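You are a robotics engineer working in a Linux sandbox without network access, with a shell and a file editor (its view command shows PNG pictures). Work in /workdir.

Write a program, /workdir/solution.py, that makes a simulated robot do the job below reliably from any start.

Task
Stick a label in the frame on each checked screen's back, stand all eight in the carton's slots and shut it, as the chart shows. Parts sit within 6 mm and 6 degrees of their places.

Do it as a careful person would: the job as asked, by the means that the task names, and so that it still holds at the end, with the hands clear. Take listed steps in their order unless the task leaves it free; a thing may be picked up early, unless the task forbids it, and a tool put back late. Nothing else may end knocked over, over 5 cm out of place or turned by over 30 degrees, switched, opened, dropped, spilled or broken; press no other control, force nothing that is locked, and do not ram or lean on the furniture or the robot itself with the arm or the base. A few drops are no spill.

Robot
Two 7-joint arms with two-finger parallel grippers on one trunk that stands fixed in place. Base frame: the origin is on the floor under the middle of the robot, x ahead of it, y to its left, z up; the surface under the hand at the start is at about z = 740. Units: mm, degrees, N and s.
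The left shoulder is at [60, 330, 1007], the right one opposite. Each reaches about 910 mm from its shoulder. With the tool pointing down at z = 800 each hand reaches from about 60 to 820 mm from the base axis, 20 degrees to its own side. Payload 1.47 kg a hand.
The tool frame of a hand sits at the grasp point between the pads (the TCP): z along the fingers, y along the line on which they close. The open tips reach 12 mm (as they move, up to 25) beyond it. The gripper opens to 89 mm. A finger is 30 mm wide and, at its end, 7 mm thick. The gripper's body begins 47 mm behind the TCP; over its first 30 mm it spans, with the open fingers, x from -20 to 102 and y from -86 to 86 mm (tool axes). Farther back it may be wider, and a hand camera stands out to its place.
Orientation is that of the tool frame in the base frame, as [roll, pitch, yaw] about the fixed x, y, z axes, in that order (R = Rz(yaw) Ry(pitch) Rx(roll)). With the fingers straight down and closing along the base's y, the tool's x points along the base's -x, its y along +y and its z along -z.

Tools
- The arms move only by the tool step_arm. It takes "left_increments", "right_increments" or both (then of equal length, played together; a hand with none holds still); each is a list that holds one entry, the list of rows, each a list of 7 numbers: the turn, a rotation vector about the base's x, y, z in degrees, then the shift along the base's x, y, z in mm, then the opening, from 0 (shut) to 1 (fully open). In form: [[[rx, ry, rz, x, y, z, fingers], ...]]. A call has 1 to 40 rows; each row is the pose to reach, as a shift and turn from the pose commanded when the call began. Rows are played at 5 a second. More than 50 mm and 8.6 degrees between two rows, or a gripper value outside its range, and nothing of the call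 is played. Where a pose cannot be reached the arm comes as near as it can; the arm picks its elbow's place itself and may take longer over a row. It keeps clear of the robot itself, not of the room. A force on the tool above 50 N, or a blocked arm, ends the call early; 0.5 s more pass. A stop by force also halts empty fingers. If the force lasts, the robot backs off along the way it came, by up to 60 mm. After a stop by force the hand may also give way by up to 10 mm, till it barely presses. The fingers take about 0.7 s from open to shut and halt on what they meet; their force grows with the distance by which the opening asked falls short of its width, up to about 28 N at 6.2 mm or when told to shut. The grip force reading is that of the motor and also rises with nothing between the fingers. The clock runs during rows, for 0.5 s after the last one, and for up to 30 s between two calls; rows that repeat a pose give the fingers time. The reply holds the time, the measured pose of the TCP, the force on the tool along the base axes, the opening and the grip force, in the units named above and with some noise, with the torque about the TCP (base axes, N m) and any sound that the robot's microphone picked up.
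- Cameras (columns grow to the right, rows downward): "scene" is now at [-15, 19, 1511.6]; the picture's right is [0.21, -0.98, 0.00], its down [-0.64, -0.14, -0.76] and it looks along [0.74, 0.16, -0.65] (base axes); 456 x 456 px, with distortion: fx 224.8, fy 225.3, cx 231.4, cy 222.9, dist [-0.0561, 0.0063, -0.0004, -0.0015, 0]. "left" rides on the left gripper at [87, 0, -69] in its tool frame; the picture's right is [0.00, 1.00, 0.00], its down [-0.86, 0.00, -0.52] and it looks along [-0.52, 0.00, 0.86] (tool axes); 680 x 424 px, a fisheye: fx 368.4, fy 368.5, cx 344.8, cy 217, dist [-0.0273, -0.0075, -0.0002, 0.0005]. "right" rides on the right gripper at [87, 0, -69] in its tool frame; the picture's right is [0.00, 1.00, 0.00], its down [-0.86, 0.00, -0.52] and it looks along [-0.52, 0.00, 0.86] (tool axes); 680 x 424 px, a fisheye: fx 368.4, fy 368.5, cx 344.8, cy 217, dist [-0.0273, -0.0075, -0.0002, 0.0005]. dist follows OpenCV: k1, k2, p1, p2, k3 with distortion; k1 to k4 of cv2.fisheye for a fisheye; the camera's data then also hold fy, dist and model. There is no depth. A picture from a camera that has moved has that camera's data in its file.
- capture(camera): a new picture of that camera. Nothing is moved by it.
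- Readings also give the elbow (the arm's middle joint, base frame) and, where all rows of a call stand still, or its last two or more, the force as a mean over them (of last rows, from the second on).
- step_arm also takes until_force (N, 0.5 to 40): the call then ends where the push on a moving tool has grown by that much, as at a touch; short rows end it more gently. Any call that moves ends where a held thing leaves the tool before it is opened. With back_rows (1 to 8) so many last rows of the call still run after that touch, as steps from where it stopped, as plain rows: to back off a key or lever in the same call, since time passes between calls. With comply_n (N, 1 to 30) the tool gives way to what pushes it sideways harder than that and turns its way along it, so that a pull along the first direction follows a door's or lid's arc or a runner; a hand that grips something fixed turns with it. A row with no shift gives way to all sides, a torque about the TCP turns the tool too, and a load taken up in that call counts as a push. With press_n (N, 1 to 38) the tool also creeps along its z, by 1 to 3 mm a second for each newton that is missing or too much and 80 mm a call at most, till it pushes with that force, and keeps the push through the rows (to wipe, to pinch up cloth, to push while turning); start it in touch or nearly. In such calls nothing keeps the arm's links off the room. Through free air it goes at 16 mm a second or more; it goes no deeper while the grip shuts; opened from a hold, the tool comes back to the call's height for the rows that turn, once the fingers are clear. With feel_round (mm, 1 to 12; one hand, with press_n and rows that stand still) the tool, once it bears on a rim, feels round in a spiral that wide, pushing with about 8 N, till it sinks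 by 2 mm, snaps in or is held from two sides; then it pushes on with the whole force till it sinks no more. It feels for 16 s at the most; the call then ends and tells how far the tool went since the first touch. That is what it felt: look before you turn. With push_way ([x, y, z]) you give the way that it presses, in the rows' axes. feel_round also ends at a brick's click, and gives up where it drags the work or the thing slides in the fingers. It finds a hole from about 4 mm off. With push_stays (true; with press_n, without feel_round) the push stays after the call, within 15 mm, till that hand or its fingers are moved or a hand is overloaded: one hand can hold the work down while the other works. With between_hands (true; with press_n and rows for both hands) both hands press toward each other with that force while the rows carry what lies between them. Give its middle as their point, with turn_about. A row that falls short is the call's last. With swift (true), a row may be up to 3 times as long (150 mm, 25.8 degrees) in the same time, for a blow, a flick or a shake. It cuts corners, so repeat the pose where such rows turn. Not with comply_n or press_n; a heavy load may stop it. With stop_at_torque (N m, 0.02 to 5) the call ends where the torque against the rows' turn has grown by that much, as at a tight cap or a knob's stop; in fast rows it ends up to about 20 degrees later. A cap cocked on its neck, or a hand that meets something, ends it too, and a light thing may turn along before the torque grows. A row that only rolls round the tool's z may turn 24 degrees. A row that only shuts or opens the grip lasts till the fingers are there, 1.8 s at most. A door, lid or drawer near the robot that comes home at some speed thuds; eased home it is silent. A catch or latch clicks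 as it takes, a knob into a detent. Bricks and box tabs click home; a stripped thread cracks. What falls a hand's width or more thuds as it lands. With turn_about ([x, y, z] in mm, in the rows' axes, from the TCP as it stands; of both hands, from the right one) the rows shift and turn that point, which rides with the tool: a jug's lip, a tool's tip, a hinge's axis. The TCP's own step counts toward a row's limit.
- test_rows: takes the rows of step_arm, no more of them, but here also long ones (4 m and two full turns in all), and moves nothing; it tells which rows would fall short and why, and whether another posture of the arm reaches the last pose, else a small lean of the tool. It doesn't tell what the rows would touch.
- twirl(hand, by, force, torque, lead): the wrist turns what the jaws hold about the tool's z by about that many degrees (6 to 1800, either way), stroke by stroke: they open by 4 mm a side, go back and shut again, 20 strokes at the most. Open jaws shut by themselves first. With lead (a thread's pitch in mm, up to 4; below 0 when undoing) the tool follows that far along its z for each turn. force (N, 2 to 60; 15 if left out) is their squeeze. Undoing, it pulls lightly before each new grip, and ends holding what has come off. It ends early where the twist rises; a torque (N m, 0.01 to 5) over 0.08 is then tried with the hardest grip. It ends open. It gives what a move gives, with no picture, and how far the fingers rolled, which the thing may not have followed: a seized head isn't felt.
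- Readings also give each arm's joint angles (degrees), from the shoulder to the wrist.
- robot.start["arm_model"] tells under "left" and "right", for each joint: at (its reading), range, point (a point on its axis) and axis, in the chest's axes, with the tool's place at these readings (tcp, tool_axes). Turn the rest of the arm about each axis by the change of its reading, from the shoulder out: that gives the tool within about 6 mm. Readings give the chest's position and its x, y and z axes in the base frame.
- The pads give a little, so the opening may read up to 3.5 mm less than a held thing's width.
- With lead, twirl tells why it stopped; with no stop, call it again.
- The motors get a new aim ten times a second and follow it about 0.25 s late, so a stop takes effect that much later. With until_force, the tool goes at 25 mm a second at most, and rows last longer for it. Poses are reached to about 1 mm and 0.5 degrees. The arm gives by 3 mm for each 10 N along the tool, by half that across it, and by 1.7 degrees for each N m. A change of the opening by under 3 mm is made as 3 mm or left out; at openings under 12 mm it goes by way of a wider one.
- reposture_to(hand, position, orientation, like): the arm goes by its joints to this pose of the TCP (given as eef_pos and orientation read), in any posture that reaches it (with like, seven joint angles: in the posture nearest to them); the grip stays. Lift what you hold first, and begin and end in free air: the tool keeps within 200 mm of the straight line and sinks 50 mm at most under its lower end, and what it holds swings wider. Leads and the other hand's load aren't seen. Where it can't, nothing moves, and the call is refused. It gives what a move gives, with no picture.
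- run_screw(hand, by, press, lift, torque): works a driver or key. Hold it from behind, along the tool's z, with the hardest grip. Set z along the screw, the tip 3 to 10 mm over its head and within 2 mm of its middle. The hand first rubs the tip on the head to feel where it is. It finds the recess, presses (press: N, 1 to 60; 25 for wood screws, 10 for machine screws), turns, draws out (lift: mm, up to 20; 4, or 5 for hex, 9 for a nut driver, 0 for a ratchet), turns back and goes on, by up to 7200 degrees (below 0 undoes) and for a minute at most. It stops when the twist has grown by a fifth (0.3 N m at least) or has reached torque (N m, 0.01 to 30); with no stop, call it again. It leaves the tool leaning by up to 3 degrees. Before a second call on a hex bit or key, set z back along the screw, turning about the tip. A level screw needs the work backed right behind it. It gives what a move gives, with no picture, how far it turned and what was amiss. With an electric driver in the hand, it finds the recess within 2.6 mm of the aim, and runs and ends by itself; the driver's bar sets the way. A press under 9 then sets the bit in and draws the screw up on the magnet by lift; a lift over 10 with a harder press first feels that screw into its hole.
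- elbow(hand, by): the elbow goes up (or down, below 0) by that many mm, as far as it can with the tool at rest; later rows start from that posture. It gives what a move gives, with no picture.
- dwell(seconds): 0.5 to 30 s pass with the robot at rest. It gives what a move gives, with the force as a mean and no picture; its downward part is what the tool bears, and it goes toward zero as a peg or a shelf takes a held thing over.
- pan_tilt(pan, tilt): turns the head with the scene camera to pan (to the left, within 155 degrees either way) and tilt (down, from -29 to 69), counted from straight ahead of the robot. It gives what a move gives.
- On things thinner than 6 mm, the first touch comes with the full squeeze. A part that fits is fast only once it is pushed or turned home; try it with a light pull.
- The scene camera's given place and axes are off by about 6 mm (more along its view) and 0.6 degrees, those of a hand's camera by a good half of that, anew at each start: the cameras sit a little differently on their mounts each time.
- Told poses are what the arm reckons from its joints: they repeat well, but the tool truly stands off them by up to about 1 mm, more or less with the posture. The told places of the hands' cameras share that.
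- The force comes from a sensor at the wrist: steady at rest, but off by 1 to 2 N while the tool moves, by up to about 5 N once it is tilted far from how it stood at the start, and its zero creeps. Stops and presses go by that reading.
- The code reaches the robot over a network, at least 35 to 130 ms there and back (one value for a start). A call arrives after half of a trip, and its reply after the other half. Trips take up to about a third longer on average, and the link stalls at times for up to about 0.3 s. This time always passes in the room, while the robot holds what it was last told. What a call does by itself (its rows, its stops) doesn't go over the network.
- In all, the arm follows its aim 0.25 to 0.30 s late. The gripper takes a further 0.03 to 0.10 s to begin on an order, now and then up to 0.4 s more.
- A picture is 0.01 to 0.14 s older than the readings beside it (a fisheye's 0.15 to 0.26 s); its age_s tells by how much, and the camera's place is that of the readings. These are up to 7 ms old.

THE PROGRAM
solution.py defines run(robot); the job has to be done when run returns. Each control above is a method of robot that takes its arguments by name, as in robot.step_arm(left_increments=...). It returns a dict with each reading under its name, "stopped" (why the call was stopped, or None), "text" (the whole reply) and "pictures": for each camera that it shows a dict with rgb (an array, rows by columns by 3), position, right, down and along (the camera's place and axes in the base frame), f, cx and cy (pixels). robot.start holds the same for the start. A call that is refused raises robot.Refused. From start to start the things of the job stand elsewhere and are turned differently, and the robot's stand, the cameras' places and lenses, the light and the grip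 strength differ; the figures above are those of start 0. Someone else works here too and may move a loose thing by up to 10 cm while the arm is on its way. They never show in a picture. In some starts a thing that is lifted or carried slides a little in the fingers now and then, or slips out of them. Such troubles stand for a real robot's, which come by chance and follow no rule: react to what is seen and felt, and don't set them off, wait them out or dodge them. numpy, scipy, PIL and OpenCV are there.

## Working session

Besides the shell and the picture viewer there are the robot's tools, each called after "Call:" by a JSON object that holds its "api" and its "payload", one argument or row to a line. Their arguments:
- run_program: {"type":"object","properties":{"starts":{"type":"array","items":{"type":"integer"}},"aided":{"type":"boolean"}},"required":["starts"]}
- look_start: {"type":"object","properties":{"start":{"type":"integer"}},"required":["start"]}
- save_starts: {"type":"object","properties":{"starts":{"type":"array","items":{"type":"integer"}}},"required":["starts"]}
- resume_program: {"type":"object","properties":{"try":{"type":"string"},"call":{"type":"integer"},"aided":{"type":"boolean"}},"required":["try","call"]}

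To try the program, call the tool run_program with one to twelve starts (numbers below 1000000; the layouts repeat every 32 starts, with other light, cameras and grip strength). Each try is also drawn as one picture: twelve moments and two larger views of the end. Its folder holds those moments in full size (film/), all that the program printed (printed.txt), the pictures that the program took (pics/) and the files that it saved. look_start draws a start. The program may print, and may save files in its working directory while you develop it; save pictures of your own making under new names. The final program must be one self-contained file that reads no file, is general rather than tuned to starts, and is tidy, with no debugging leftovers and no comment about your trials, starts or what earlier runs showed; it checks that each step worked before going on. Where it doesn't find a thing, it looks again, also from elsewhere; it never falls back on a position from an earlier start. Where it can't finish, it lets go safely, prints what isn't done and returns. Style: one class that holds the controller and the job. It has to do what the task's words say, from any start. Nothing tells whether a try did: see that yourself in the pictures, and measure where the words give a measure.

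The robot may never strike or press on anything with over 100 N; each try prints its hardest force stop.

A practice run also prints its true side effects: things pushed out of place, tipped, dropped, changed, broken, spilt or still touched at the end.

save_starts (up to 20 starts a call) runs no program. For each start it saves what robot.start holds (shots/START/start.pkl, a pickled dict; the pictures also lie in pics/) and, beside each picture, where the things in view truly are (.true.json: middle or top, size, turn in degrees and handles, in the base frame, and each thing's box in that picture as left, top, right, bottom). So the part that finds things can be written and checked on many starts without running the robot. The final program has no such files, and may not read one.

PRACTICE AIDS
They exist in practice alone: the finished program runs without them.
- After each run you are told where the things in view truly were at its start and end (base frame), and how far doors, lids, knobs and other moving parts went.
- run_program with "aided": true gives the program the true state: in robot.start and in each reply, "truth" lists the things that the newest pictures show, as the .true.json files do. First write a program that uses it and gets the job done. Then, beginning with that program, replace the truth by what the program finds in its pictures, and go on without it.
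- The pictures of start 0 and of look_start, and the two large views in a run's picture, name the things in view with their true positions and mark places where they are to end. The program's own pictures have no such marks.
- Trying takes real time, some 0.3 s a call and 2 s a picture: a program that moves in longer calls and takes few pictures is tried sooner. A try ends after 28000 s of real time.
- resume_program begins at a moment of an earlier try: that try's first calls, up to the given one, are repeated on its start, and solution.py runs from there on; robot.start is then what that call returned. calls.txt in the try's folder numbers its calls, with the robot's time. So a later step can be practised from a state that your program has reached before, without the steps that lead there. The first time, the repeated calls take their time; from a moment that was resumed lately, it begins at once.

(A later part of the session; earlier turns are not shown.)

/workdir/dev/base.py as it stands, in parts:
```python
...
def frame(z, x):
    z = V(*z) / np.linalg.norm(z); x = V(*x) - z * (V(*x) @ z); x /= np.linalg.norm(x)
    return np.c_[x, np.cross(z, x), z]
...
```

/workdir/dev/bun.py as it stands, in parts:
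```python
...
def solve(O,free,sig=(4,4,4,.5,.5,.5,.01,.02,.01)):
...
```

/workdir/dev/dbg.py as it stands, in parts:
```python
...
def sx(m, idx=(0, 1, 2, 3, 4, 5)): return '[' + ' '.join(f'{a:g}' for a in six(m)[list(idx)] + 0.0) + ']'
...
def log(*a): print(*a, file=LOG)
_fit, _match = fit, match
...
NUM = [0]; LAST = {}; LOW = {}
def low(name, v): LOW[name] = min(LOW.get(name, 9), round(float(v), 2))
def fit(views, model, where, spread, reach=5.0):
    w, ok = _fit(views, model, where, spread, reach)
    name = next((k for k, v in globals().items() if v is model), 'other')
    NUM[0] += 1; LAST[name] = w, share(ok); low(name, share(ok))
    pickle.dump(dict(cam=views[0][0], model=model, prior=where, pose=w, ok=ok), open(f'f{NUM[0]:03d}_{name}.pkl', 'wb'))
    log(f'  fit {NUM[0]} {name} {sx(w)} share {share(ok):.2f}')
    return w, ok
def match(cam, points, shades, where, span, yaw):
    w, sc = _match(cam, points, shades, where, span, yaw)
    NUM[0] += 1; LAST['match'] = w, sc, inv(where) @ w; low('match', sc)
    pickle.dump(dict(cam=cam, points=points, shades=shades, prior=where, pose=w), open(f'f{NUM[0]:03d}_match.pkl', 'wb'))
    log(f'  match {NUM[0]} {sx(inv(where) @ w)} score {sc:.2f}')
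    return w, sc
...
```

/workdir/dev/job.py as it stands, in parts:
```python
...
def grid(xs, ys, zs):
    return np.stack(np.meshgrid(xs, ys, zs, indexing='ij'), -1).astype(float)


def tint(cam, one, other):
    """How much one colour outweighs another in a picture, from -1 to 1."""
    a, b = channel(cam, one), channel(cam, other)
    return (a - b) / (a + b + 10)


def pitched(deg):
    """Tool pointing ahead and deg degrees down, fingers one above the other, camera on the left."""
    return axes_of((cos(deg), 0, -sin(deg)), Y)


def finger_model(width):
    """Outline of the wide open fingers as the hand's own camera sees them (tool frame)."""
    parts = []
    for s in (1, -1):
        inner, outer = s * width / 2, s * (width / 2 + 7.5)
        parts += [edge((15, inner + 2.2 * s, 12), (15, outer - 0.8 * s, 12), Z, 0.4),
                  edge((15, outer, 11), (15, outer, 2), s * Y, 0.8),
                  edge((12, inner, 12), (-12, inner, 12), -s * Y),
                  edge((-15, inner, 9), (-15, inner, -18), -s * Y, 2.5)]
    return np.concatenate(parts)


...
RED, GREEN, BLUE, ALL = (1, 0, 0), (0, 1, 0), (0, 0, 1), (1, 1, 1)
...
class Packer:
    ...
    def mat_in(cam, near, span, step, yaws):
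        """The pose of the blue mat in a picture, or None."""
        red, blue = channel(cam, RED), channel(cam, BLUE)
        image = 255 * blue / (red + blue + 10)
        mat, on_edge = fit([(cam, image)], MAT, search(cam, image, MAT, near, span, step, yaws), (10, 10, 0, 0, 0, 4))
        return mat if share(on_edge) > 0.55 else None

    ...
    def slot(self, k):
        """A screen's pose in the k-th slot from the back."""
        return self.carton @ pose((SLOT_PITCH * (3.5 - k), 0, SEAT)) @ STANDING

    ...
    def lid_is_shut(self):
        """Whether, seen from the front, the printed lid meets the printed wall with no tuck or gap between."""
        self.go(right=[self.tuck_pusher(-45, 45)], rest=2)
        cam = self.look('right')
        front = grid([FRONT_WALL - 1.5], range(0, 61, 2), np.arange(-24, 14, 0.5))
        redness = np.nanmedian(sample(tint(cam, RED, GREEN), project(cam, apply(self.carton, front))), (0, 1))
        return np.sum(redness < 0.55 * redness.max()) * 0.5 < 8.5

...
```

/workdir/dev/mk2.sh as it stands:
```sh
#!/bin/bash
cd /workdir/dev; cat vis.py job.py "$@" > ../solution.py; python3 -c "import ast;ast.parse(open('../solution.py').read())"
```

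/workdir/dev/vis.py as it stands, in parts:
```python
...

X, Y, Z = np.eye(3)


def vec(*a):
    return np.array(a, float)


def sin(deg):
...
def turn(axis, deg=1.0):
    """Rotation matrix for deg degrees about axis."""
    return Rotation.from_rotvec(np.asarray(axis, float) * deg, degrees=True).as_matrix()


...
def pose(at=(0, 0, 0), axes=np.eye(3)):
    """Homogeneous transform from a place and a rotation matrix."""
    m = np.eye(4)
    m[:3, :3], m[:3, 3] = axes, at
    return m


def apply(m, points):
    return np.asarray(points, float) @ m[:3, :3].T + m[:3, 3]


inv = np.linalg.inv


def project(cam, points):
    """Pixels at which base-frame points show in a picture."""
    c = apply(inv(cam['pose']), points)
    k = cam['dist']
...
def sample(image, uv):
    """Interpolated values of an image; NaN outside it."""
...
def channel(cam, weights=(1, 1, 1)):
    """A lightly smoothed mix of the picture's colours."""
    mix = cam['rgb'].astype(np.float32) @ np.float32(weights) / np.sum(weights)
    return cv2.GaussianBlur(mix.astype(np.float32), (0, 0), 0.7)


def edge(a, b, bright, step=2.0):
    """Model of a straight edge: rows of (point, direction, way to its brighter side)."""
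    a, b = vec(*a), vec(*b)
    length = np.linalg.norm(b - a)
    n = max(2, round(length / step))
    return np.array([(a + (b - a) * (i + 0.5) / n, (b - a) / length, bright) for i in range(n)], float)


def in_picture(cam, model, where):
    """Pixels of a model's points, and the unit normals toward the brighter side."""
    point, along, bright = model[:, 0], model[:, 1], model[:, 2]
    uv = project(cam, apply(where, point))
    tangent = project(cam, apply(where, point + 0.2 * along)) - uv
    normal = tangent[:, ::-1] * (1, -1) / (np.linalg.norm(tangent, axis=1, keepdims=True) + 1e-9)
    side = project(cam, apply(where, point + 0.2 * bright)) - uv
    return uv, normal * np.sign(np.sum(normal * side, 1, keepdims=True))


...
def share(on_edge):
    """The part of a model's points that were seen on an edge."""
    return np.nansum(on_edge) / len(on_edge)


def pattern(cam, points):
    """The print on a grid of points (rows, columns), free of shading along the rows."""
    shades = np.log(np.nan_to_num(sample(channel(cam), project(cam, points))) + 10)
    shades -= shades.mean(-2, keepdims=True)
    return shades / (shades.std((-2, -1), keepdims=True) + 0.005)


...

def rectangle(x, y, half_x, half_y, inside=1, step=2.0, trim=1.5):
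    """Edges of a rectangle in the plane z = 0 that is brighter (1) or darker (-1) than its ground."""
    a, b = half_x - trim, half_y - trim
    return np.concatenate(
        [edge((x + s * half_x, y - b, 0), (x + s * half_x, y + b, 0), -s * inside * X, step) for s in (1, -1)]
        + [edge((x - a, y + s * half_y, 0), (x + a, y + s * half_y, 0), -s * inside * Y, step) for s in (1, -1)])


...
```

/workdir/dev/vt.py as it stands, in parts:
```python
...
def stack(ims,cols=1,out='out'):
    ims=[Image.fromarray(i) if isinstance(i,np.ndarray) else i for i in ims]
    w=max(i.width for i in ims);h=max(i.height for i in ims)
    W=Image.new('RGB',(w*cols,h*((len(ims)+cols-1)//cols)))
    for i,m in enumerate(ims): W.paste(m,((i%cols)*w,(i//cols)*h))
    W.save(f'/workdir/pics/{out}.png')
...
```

```bash
cd /workdir/runs; grep -n "^X" 075_start33/log.txt | cut -c1-30; awk '/STATE cycle5/{f=1} /STATE cycle6/{f=0} f && /lay_label/' 075_start33/log.txt | sed -e 's/stick_label\/stick_label\///' -e 's/lay_label\/lay_label/L/' | cut -c1-150 | sed -n 4,60p
```

```text
63:X d7.8 T F2.6 z5.0 w24.4 | 
136:X d8.0 T F3.3 z3.6 w24.4 |
207:X d7.5 T F3.4 z4.2 w24.4 |
277:X d7.8 T F3.7 z4.6 w24.4 |
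354:X d7.0 T F3.6 z4.7 w24.4 |
481:X d7.3 T F4.0 z5.1 w24.4 |
550:X d6.8 T F2.8 z4.1 w24.4 |
620:X d7.3 T F3.5 z4.7 w24.4 |
t=596.4 L right [418.8, -56.7, 962.7] err [1 0 0.5 -0.2 0.2 -0.2] F [ 0.5 -0.3  0.3] w 23.9 q [126, -39, -70, 127, -54, 71, -10]
t=598.2 L right [423.6, -57.2, 960.2] err [0.6 0.5 0.4 -0.4 0 0] F [ 0.36 -0.6   0.2 ] w 23.9 q [135, -42, -80, 116, -43, 79, -19]
t=599.6 L/push/push right [423.3, -57.3, 959.7] err [0.4 0.4 -0.2 -0.4 0 0] F [ 0.24 -0.37  1.12] w 23.9 q [135, -42, -80, 116, -43, 79, -19]
t=601.0 L/push/push right [423.3, -57.3, 959.3] err [0.4 0.6 -0.6 -0.5 0 0] F [ 0.13 -0.49  1.9 ] w 23.9 q [135, -42, -80, 116, -44, 79, -19]
t=602.4 L/push/push right [423.0, -57.5, 959.0] err [0.2 0.5 -0.8 -0.5 0 0] F [ 0.84 -0.38  2.18] w 24.4 q [135, -42, -80, 117, -44, 79, -19]
t=603.8 L/push/push right [422.9, -57.5, 958.9] err [0.2 0.5 -1.2 -0.5 0 0] F [ 0.71 -0.38  2.47] w 24.4 q [135, -42, -80, 117, -44, 79, -19]
t=605.1 L/push/push right [423.0, -57.1, 958.2] err [0.6 0.7 -1 -0.2 0 0] F [ 0.05 -0.87  4.23] w 24.4 q [135, -42, -80, 116, -43, 79, -19]
t=607.2 L right [423.0, -57.4, 959.1] err [0.3 0.7 -1.9 -0.3 0 0] F [ 0.49 -0.57  0.52] w 32.3 q [135, -42, -80, 116, -43, 79, -19]
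t=608.4 L/raise_hand right [422.7, -57.5, 959.3] err [0.3 0.4 0.9 -0.3 0 0] F [ 0.5 -0.6 -0.1] w 32.3 q [135, -42, -80, 116, -43, 79, -19]
t=610.2 L right [422.8, -57.4, 960.4] err [0.4 -0.3 0.2 -0.3 0 0] F [ 0.54 -0.59  0.13] w 24.4 q [135, -42, -80, 116, -43, 79, -19]
t=611.5 L/push/push right [422.7, -57.4, 959.5] err [0.3 -0.2 0 -0.3 0 0] F [ 0.48 -0.5   0.9 ] w 24.4 q [135, -42, -80, 116, -43, 79, -19]
t=612.9 L/push/push right [422.7, -57.3, 959.0] err [0.4 0 -0.3 -0.4 0 0] F [ 0.33 -0.67  1.72] w 24.8 q [135, -42, -80, 117, -43, 79, -19]
t=614.3 L/push/push right [422.8, -57.4, 958.8] err [0.3 0.3 -0.6 -0.4 0 0] F [ 0.3  -0.79  2.31] w 24.8 q [135, -42, -80, 117, -43, 79, -19]
t=615.7 L/push/push right [422.9, -57.3, 958.6] err [0.4 0.5 -1 -0.4 0.1 0] F [ 0.33 -0.87  2.61] w 24.8 q [135, -42, -80, 117, -43, 79, -19]
t=617.1 L/push/push right [422.8, -56.9, 957.8] err [0.8 0.5 -0.7 -0.4 0.1 0] F [-0.06 -0.85  3.39] w 24.8 q [135, -42, -80, 117, -43, 79, -19]
t=618.3 L right [423.0, -57.1, 956.8] err [0.7 0.7 0.3 0 -0.1 0] F [ 0.39 -0.57  0.69] w 32.1 q [136, -42, -81, 116, -43, 79, -19]
t=619.5 L/raise_hand right [422.9, -57.1, 960.0] err [0.7 0.6 0.1 0 -0.1 0] F [ 0.6 -0.3  0. ] w 32.1 q [135, -42, -80, 116, -43, 79, -20]
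t=621.1 L right [424.1, -57.8, 960.4] err [0 1 0.2 0 -0.1 0] F [ 0.46 -0.4  -0.16] w 23.9 q [135, -42, -80, 116, -43, 79, -20]
t=622.5 L/push/push right [423.0, -57.2, 959.1] err [0.6 0.2 0.1 0 -0.1 0] F [ 0.55 -0.45  0.05] w 23.9 q [135, -42, -80, 116, -43, 79, -20]
t=623.9 L/push/push right [422.9, -57.1, 958.2] err [0.6 0.4 -0.2 0 -0.1 0] F [ 0.42 -0.48  0.1 ] w 23.9 q [135, -42, -80, 116, -43, 79, -19]
t=625.2 L/push/push right [422.8, -56.9, 956.5] err [0.9 0.6 0.2 0 0 0] F [ 0.52 -0.35  0.66] w 23.9 q [135, -42, -81, 116, -43, 79, -19]
t=626.6 L/push/push right [422.2, -57.1, 955.9] err [0.6 0.3 -0.2 -0.1 0 0] F [ 1.23 -0.17  1.72] w 23.9 q [135, -42, -80, 117, -43, 78, -19]
t=628.0 L/push/push right [422.3, -57.0, 955.6] err [0.7 0.6 -0.6 0 0 0] F [ 1.16 -0.35  2.49] w 23.9 q [135, -42, -81, 117, -43, 78, -19]
t=629.4 L/push/push right [422.3, -57.0, 955.6] err [0.7 0.7 -1.1 0 0 0] F [ 1.01 -0.44  2.64] w 23.9 q [135, -42, -81, 117, -43, 78, -19]
t=630.8 L/push/push right [422.3, -56.9, 955.1] err [0.8 0.8 -1.1 -0.1 0 0] F [ 0.55 -0.7   3.84] w 23.9 q [135, -42, -81, 117, -43, 78, -19]
t=632.0 L right [420.7, -57.2, 955.0] err [0.5 -0.8 -1 0 0.1 -0.1] F [-0.62 -0.88  3.25] w 32.1 q [135, -42, -80, 117, -43, 78, -19]
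t=633.2 L/raise_hand right [421.8, -57.4, 956.7] err [0.4 0.3 0.4 -0.1 0 0] F [ 0.6 -0.7 -0.1] w 32.1 q [135, -41, -80, 117, -43, 78, -19]
t=634.8 L right [423.6, -57.5, 960.1] err [0.3 0.5 0.5 -0.1 0 0] F [ 0.41 -0.66  0.02] w 23.9 q [135, -41, -80, 116, -43, 79, -20]
t=636.1 L/push/push right [423.5, -57.3, 958.9] err [0.5 0.7 0.3 -0.1 0 0] F [ 0.6  -0.63  0.04] w 23.9 q [135, -41, -80, 116, -43, 79, -20]
t=637.5 L/push/push right [422.7, -57.7, 957.9] err [0 0.2 0.1 -0.1 0 0] F [ 0.5  -0.63 -0.16] w 23.9 q [135, -41, -80, 117, -43, 79, -20]
t=638.9 L/push/push right [422.9, -58.0, 956.3] err [-0.2 0.8 0.3 -0.1 0.1 0] F [ 0.64 -0.41  0.38] w 23.9 q [135, -41, -80, 117, -43, 78, -20]
t=640.3 L/push/push right [422.9, -57.9, 955.9] err [-0.2 1.1 -0.5 -0.1 0.1 0] F [ 0.56 -0.43  1.59] w 23.9 q [135, -41, -80, 117, -43, 78, -19]
t=641.7 L/push/push right [422.3, -57.6, 955.7] err [0.1 0.7 -1.1 -0.2 0.1 0] F [ 1.38 -0.33  2.36] w 23.9 q [135, -41, -80, 117, -43, 78, -19]
t=643.1 L/push/push right [422.5, -57.4, 955.2] err [0.3 1 -1.1 -0.2 0.1 0] F [ 0.85 -0.61  3.88] w 23.9 q [135, -41, -80, 117, -43, 78, -19]
t=644.7 L right [422.1, -57.5, 955.5] err [0.2 0.6 -1.4 -0.1 0.1 0] F [-0.35 -0.71  2.54] w 32.1 q [135, -41, -80, 117, -43, 78, -19]
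t=645.9 L/raise_hand right [422.4, -57.8, 956.5] err [0 0.9 0.6 -0.1 0.1 0] F [ 0.7 -0.5  0.1] w 32.1 q [135, -41, -80, 117, -43, 78, -20]
t=647.5 L right [423.6, -57.3, 960.5] err [0.5 0.5 0.1 -0.1 0.1 0] F [ 0.67 -0.48  0.1 ] w 23.9 q [135, -41, -80, 116, -43, 79, -20]
t=648.9 L/push/push right [423.5, -57.4, 959.6] err [0.3 0.7 -0.5 -0.1 0.1 0] F [ 0.56 -0.52 -0.16] w 23.9 q [135, -41, -80, 116, -43, 79, -20]
t=650.2 L/push/push right [422.5, -57.8, 957.1] err [0 0.1 0.5 -0.1 0.1 0] F [ 0.58 -0.6   0.12] w 23.9 q [135, -41, -80, 117, -43, 78, -20]
t=651.6 L/push/push right [422.8, -57.5, 956.5] err [0.2 0.8 -0.4 -0.1 0.1 0] F [ 0.59 -0.42  0.5 ] w 23.9 q [135, -41, -80, 117, -43, 78, -20]
t=653.0 L/push/push right [422.2, -57.8, 955.8] err [-0.1 0.4 -0.5 -0.2 0.1 0] F [ 1.1  -0.32  1.8 ] w 24.4 q [135, -41, -80, 117, -43, 78, -19]
t=654.4 L/push/push right [422.5, -57.3, 955.4] err [0.4 1 -1.2 -0.2 0.2 0] F [ 1.11 -0.68  3.57] w 24.4 q [135, -41, -80, 117, -43, 78, -19]
t=655.8 L/push/push right [422.4, -57.3, 955.4] err [0.4 1 -1.7 -0.2 0.2 0] F [ 1.01 -0.85  3.85] w 24.4 q [135, -41, -80, 117, -43, 78, -19]
t=657.2 L/push/push right [422.2, -57.3, 955.2] err [0.4 0.9 -2 -0.3 0.2 0.1] F [ 1.55 -0.88  4.27] w 24.4 q [135, -41, -80, 117, -43, 78, -19]
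t=659.2 L right [422.4, -57.8, 956.1] err [-0.2 1.1 -2.9 -0.3 0.2 0.1] F [ 0.45 -0.39  0.52] w 32.3 q [134, -41, -80, 117, -43, 78, -19]
t=660.4 L/raise_hand right [421.9, -57.7, 956.2] err [0 0.6 0 -0.3 0.2 0.1] F [ 0.6 -0.3  0.4] w 32.3 q [134, -41, -80, 117, -43, 78, -19]
t=662.2 L right [408.6, -59.7, 957.5] err [0.9 0.4 0.2 -0.3 0.1 0.1] F [ 0.46 -0.54  0.16] w 32.3 q [130, -42, -76, 121, -43, 76, -18]
t=663.6 L/push/push right [408.5, -59.8, 955.7] err [0.8 0.3 0.5 -0.3 0.1 0.1] F [ 0.57 -0.19  0.32] w 32.3 q [130, -42, -76, 121, -43, 76, -18]
t=665.0 L/push/push right [408.7, -59.8, 955.2] err [0.8 0.5 -0.4 -0.4 0.1 0.1] F [ 0.41 -0.29  1.33] w 32.3 q [130, -42, -76, 121, -43, 76, -18]
t=666.4 L/push/push right [408.6, -59.6, 954.4] err [1 0.4 -0.8 -0.4 0.1 0.1] F [ 0.18 -0.49  3.23] w 32.3 q [130, -42, -76, 121, -43, 75, -18]
t=667.8 L/push/push right [408.6, -59.7, 954.4] err [0.9 0.4 -1.3 -0.4 0.1 0.1] F [ 0.08 -0.8   3.46] w 32.3 q [130, -42, -76, 121, -43, 75, -18]
t=669.1 L/push/push right [408.8, -60.0, 954.1] err [0.6 0.6 -1.5 -0.4 0.2 0.1] F [-0.15 -0.04  3.87] w 32.3 q [130, -43, -76, 122, -43, 75, -18]
t=670.5 L/push/push right [408.3, -59.9, 954.0] err [0.7 0.1 -1.9 -0.5 0.2 0.1] F [ 0.33 -0.26  4.06] w 32.3 q [130, -42, -76, 122, -43, 75, -18]
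t=673.1 L/raise_hand right [408.5, -60.3, 960.2] err [0.3 0.3 -0.1 -0.3 0.1 0.1] F [ 0.4 -0.4 -0.2] w 32.3 q [130, -42, -76, 121, -42, 76, -19]
```

```bash
cd /workdir/dev; cp job.py job_v6.py; cp vis.py vis_v6.py; cp dbg.py dbg_v6.py; python3 - <<'E'
import re
s=open('vis.py').read()
def rep(a,b,n=1):
    global s
    assert s.count(a)==n,(a,s.count(a))
    s=s.replace(a,b)
s='''"""Label eight screens, stand them in the carton's slots and shut the carton.

The left hand takes a screen from the rack and holds it back up, while the right hand lays a label
from the dispenser into its frame. The left hand then lowers the screen into the next slot. At the
end both hands fold the dust flaps in and shut the lid. Each thing is found by fitting a model of
its edges to a picture, and each step is checked by sight or touch.

Poses are 4 x 4 transforms, in the base frame unless told otherwise. Units: mm, degrees and N.
"""
'''+s
rep("X, Y, Z = np.eye(3)\n\n","X, Y, Z = np.eye(3)\ninv = np.linalg.inv\n\n\n# ---------------------------------------------------------------------- geometry\n\n")
rep("\n\ndef vec(*a)","\ndef vec(*a)")
j=open('job.py').read()
geo=j[:j.index('def tint(')].strip('\n')
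tint=j[j.index('def tint('):j.index('def pitched(')].strip('\n')
pit=j[j.index('def pitched('):j.index('def finger_model(')].strip('\n')
j='\n\n'+j[j.index('def finger_model('):]
rep("\n\ninv = np.linalg.inv\n\n\ndef project","\n\n"+geo+"\n\n\n"+pit+"\n\n\n# ---------------------------------------------------------------------- pictures\n\ndef project")
rep("def edge(a, b",tint+"\n\n\ndef edge(a, b")
a=s.index('def fit('); b=s.index('def pattern(')
s=s[:a]+'''def nearest_edges(image, uv, normal, reach):
    """Along each normal, the offset in pixels of the steepest rise within reach, and its worth from 0 to 1."""
    offsets = np.arange(-reach - 1, reach + 1.01, 0.5)
    line = uv[:, None] + normal[:, None] * offsets[:, None]
    aside = normal[:, None, ::-1] * (1, -1)
    profile = sum(sample(image, line + k * aside) for k in (-1.2, 0, 1.2)) / 3
    seen = np.isfinite(profile).all(1)
    profile = np.nan_to_num(profile)
    rise = (profile[:, 2:] - profile[:, :-2]) / (profile.mean(1, keepdims=True) + 10)
    k = 1 + (rise * np.exp(-(offsets[1:-1] / (2 * reach))**2))[:, 1:-1].argmax(1)
    before, peak, after = (rise[np.arange(len(k)), k + d] for d in (-1, 0, 1))
    between = 0.25 * np.clip((before - after) / np.minimum(before - 2 * peak + after, -1e-6), -2, 2)
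    return offsets[k + 1] + between, seen * np.clip(peak / 0.04 - 0.5, 0, 1)


def fit(cam, image, model, where, spread, reach=5.0):
    """Refine a model's pose on the edges in a picture.

    spread tells how far each of the three shifts and three turns may be off. Returns the
    pose, and the share of the model's points that lie on an edge.
    """
    spread = vec(*spread)
    x = np.zeros(6)

    def placed(x):
        return where @ pose(x[:3] * spread[:3], turn(x[3:] * spread[3:]))

    for r in (reach, reach, 3, 3, 2, 2):
        uv, normal = in_picture(cam, model, placed(x))
        miss, worth = nearest_edges(image, uv, normal, r)
        nudged = [project(cam, apply(placed(x + 0.01 * d), model[:, 0])) - uv for d in np.eye(6)]
        slope = np.sum(np.stack(nudged, 1) * normal[:, None], 2) / 0.01
        dx = np.zeros(6)
        for scale in (r, r / 2, r / 4, 0.5):
            weight = worth / (1 + ((miss - slope @ dx) / scale)**2)**2
            dx = np.linalg.solve(slope.T @ (slope * weight[:, None]) + np.eye(6), slope.T @ (weight * miss) - x)
        x += dx
    return placed(x), np.mean((worth > 0.5) & (np.abs(miss - slope @ dx) < 1))


'''+s[b:]
a=s.index('def edge('); b=s.index('def in_picture(')
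edge=s[a:b]; s=s[:a]+s[b:]
rep("def rectangle(","# ---------------------------------------------------------------------- models of the things\n\n"+edge+"def rectangle(")
open('vis.py','w').write(s)
s=j
s=s.replace("fit([(cam, image)], ","fit(cam, image, ").replace(", on_edge = fit",", share = fit").replace("share(on_edge)","share")
open('job.py','w').write(s)
d=open('dbg.py').read()
a=d.index('def fit('); b=d.index('def match(')
d=d[:a]+'''def fit(cam, image, model, where, spread, reach=5.0):
    w, sh = _fit(cam, image, model, where, spread, reach)
    name = next((k for k, v in globals().items() if v is model), 'other')
    NUM[0] += 1; LAST[name] = w, sh; low(name, sh)
    pickle.dump(dict(cam=cam, model=model, prior=where, pose=w), open(f'f{NUM[0]:03d}_{name}.pkl', 'wb'))
    log(f'  fit {NUM[0]} {name} {sx(w)} share {sh:.2f}')
    return w, sh
'''+d[b:]
open('dbg.py','w').write(d)
E
./mk2.sh; python3 -m pyflakes ../solution.py 2>&1 | head; awk 'length>120{print FILENAME": "FNR": "length}' ../solution.py
python3 - <<'E'
import pickle,glob,numpy as np,importlib.util,sys
def load(files):
    ns={}; exec(''.join(open(f).read() for f in files),ns); return ns
old=load(['/workdir/dev/vis_v6.py','/workdir/dev/job_v6.py']); new=load(['/workdir/solution.py'])
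w=0
for f in sorted(glob.glob('/workdir/runs/075_start8/f0[0-3]*_[A-Zo]*.pkl')):
    d=pickle.load(open(f,'rb')); cam=d['cam']; im=old['channel'](cam)
    a,ok=old['fit']([(cam,im)],d['model'],d['prior'],(5,5,1,1,1,3)); b,sh=new['fit'](cam,im,d['model'],d['prior'],(5,5,1,1,1,3))
    w=max(w,abs(a-b).max(),abs(old['share'](ok)-sh))
print(w)
E
df -h /workdir | tail -1; du -sh /workdir/runs; python3 - <<'E'
import json,glob
f=sorted(glob.glob('/workdir/shots/*/pics/*scene*.true.json'))[0]
T=json.load(open(f)); T=T['things'] if isinstance(T,dict) else T
seen=set()
for t in T:
    if t['name'] not in seen: seen.add(t['name']); print({k:v for k,v in t.items() if k!='box'})
E
```

```text
python3.13: No module named pyflakes
../solution.py: 830: 121
0
/dev/vda        252G  5.4G   76G   7% /
4.0G	/workdir/runs
{'name': 'checked screen', 'centre': [455.0, 430.0, 783.0], 'size': [75.0, 163.0, 3.0], 'yaw': 0.0, 'tilt': 90, 'foot_top_z': [746.0, 821.0]}
{'name': 'stock label', 'centre': [537.0, -28.0, 815.0], 'size': [22.0, 40.0, 0.0], 'yaw': -90.0, 'tilt': 0, 'foot_top_z': [815.0, 816.0]}
```

```bash
cd /workdir; sed -n 1,110p solution.py; sed -n 826,834p solution.py
```

```text
"""Label eight screens, stand them in the carton's slots and shut the carton.

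The left hand takes a screen from the rack and holds it back up, while the right hand lays a label
from the dispenser into its frame. The left hand then lowers the screen into the next slot. At the
end both hands fold the dust flaps in and shut the lid. Each thing is found by fitting a model of
its edges to a picture, and each step is checked by sight or touch.

Poses are 4 x 4 transforms, in the base frame unless told otherwise. Units: mm, degrees and N.
"""
import cv2
import numpy as np
from scipy.spatial.transform import Rotation

X, Y, Z = np.eye(3)
inv = np.linalg.inv


# ---------------------------------------------------------------------- geometry

def vec(*a):
    return np.array(a, float)


def sin(deg):
    return np.sin(np.radians(deg))


def cos(deg):
    return np.cos(np.radians(deg))


def turn(axis, deg=1.0):
    """Rotation matrix for deg degrees about axis."""
    return Rotation.from_rotvec(np.asarray(axis, float) * deg, degrees=True).as_matrix()


def turn_between(a, b):
    """Rotation vector (degrees, outer axes) that takes orientation a to b."""
    return Rotation.from_matrix(b @ a.T).as_rotvec(degrees=True)


def pose(at=(0, 0, 0), axes=np.eye(3)):
    """Homogeneous transform from a place and a rotation matrix."""
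    m = np.eye(4)
    m[:3, :3], m[:3, 3] = axes, at
    return m


def apply(m, points):
    return np.asarray(points, float) @ m[:3, :3].T + m[:3, 3]


def axes_of(z, x):
    """Orientation with the given z axis and its x axis as near as can be to x."""
    z = vec(*z) / np.linalg.norm(z)
    x = vec(*x) - z * (vec(*x) @ z)
    x /= np.linalg.norm(x)
    return np.column_stack([x, np.cross(z, x), z])


def yaw_of(m):
    return np.degrees(np.arctan2(m[1, 0], m[0, 0]))


def flat(m):
    """The part of a transform that lies in its xy plane."""
    return pose((m[0, 3], m[1, 3], 0), turn(Z, yaw_of(m)))


def distance(a, b):
    """How far two poses are apart, in mm and in degrees."""
    return np.linalg.norm((a - b)[:3, 3]), np.linalg.norm(turn_between(a[:3, :3], b[:3, :3]))


def grid(xs, ys, zs):
    return np.stack(np.meshgrid(xs, ys, zs, indexing='ij'), -1).astype(float)


def pitched(deg):
    """Tool pointing ahead and deg degrees down, fingers one above the other, camera on the left."""
    return axes_of((cos(deg), 0, -sin(deg)), Y)


# ---------------------------------------------------------------------- pictures

def project(cam, points):
    """Pixels at which base-frame points show in a picture."""
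    c = apply(inv(cam['pose']), points)
    k = cam['dist']
    if cam['model'] == 'fisheye':
        r = np.hypot(c[..., 0], c[..., 1]) + 1e-9
        t = np.arctan2(r, c[..., 2])
        s = t * (1 + k[0] * t**2 + k[1] * t**4 + k[2] * t**6 + k[3] * t**8) / r
    else:
        depth = np.maximum(c[..., 2], 1e-3)
        r2 = np.minimum((c[..., 0]**2 + c[..., 1]**2) / depth**2, 4)
        s = (1 + k[0] * r2 + k[1] * r2**2) / depth
    return np.stack([cam['cx'] + cam['f'] * c[..., 0] * s, cam['cy'] + cam['fy'] * c[..., 1] * s], -1)


def sample(image, uv):
    """Interpolated values of an image; NaN outside it."""
    flat = uv.reshape(-1, 2).astype(np.float32)
    pad = np.zeros((-len(flat) % 1000, 2), np.float32)
    values = cv2.remap(image, np.r_[flat, pad].reshape(-1, 1000, 2), None, cv2.INTER_LINEAR,
                       borderValue=(np.nan,) * 4)
    return values.reshape(-1, *image.shape[2:])[:len(flat)].reshape(*uv.shape[:-1], *image.shape[2:])


def channel(cam, weights=(1, 1, 1)):
    def flap_is_in(self, hand, side):
        """Whether plain card, seen from above, hides the grey ends of the screens."""
        cam = self.look(hand)
        warmth = tint(cam, RED, BLUE)
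        ends, middle = (np.nanmedian(sample(warmth, project(cam, apply(self.carton, grid(range(-30, 31, 3), ys, [12])))))
                        for ys in (side * np.arange(70, 81), side * np.arange(20, 41, 2)))
        return ends - middle > 0.08

    def fold_flaps(self):
```

```bash
cd /workdir/dev; python3 - <<'E'
s=open('vis.py').read()
def rep(a,b,n=1):
    global s
    assert s.count(a)==n,(a,s.count(a))
    s=s.replace(a,b)
rep("""    flat = uv.reshape(-1, 2).astype(np.float32)
    pad = np.zeros((-len(flat) % 1000, 2), np.float32)
    values = cv2.remap(image, np.r_[flat, pad].reshape(-1, 1000, 2), None, cv2.INTER_LINEAR,
                       borderValue=(np.nan,) * 4)
    return values.reshape(-1, *image.shape[2:])[:len(flat)].reshape(*uv.shape[:-1], *image.shape[2:])
""","""    pixels = uv.reshape(-1, 2).astype(np.float32)
    pad = np.zeros((-len(pixels) % 1000, 2), np.float32)
    values = cv2.remap(image, np.r_[pixels, pad].reshape(-1, 1000, 2), None, cv2.INTER_LINEAR, borderValue=np.nan)
    return values.ravel()[:len(pixels)].reshape(uv.shape[:-1])
""")
rep('''def tint(cam, one, other):
    """How much one colour outweighs another in a picture, from -1 to 1."""
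    a, b = channel(cam, one), channel(cam, other)
    return (a - b) / (a + b + 10)
''','''def tint(cam, points, one, other):
    """How much one colour outweighs another at base-frame points, from -1 to 1."""
    a, b = channel(cam, one), channel(cam, other)
    return sample((a - b) / (a + b + 10), project(cam, points))
''')
open('vis.py','w').write(s)
s=open('job.py').read()
rep("""        warmth = tint(cam, RED, BLUE)
        ends, middle = (np.nanmedian(sample(warmth, project(cam, apply(self.carton, grid(range(-30, 31, 3), ys, [12])))))
""","""        ends, middle = (np.nanmedian(tint(cam, apply(self.carton, grid(range(-30, 31, 3), ys, [12])), RED, BLUE))
""")
rep("np.nanmedian(sample(tint(cam, RED, GREEN), project(cam, apply(self.carton, front))), (0, 1))","np.nanmedian(tint(cam, apply(self.carton, front), RED, GREEN), (0, 1))")
open('job.py','w').write(s)
E
./mk2.sh; python3 - <<'E'
import pickle,glob,numpy as np
def load(files):
    ns={}; exec(''.join(open(f).read() for f in files),ns); return ns
old=load(['/workdir/dev/vis_v6.py','/workdir/dev/job_v6.py']); new=load(['/workdir/solution.py'])
cam=pickle.load(open(sorted(glob.glob('/workdir/runs/075_start8/s*_lid.pkl'))[0],'rb'))
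uv=np.random.rand(7,33,2)*800-50; im=old['channel'](cam)
a,b=old['sample'](im,uv),new['sample'](im,uv); print(np.isnan(a).sum(),np.isnan(b).sum(),np.nanmax(abs(a-b)))
E
ls /workdir/start0/pics
```

```text
133 133 0.0
000_left.json
000_left.png
000_right.json
000_right.png
000_scene.json
000_scene.png
```

View /workdir/runs/075_start33/film.png

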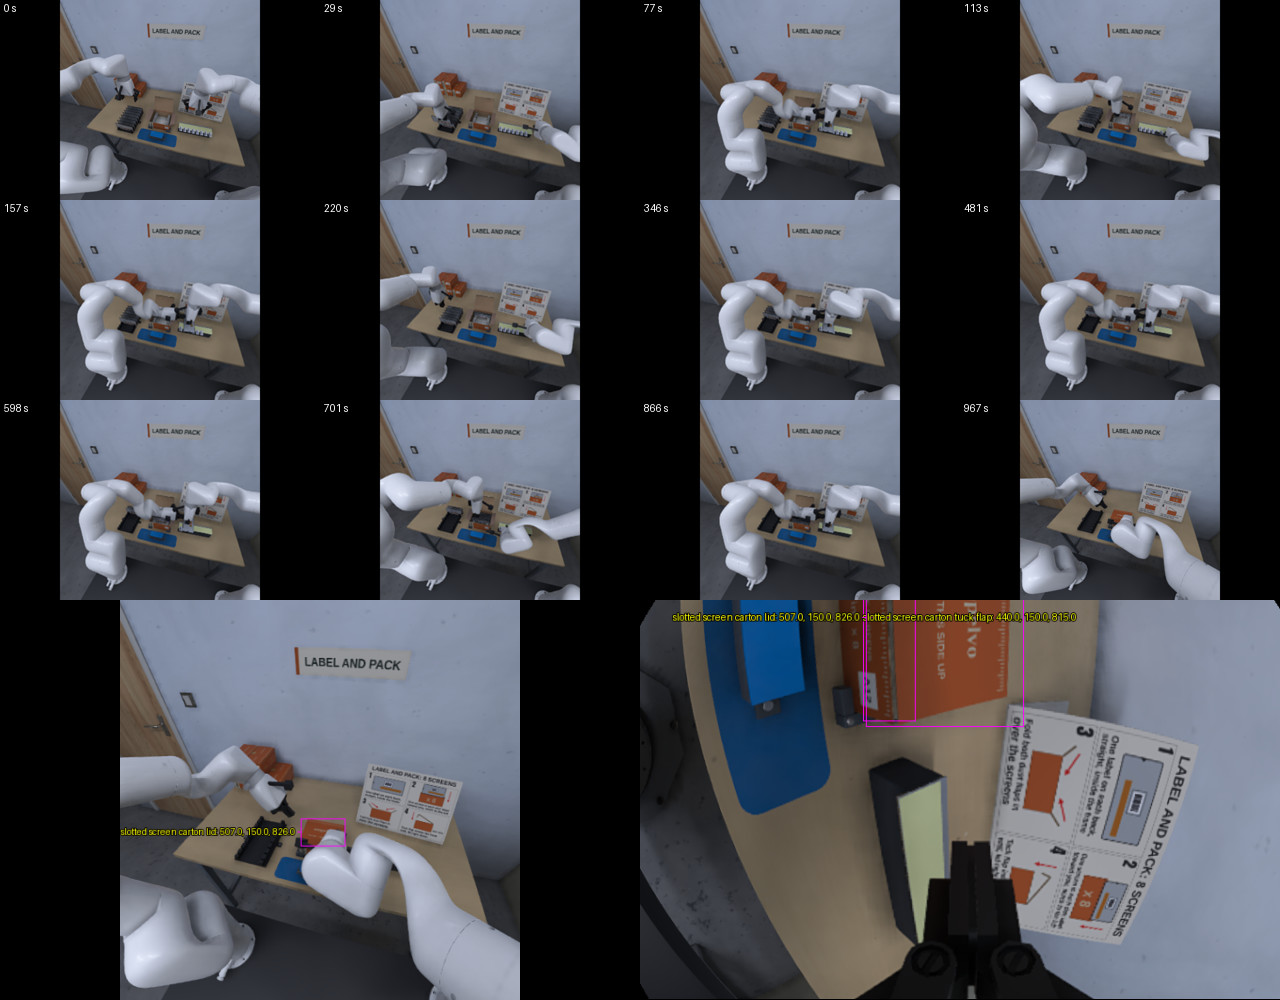

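```bash
cd /workdir/dev; ./mk2.sh dbg.py; cp job.py job_v7.py; cp vis.py vis_v7.py
```

```text
(no output)
```

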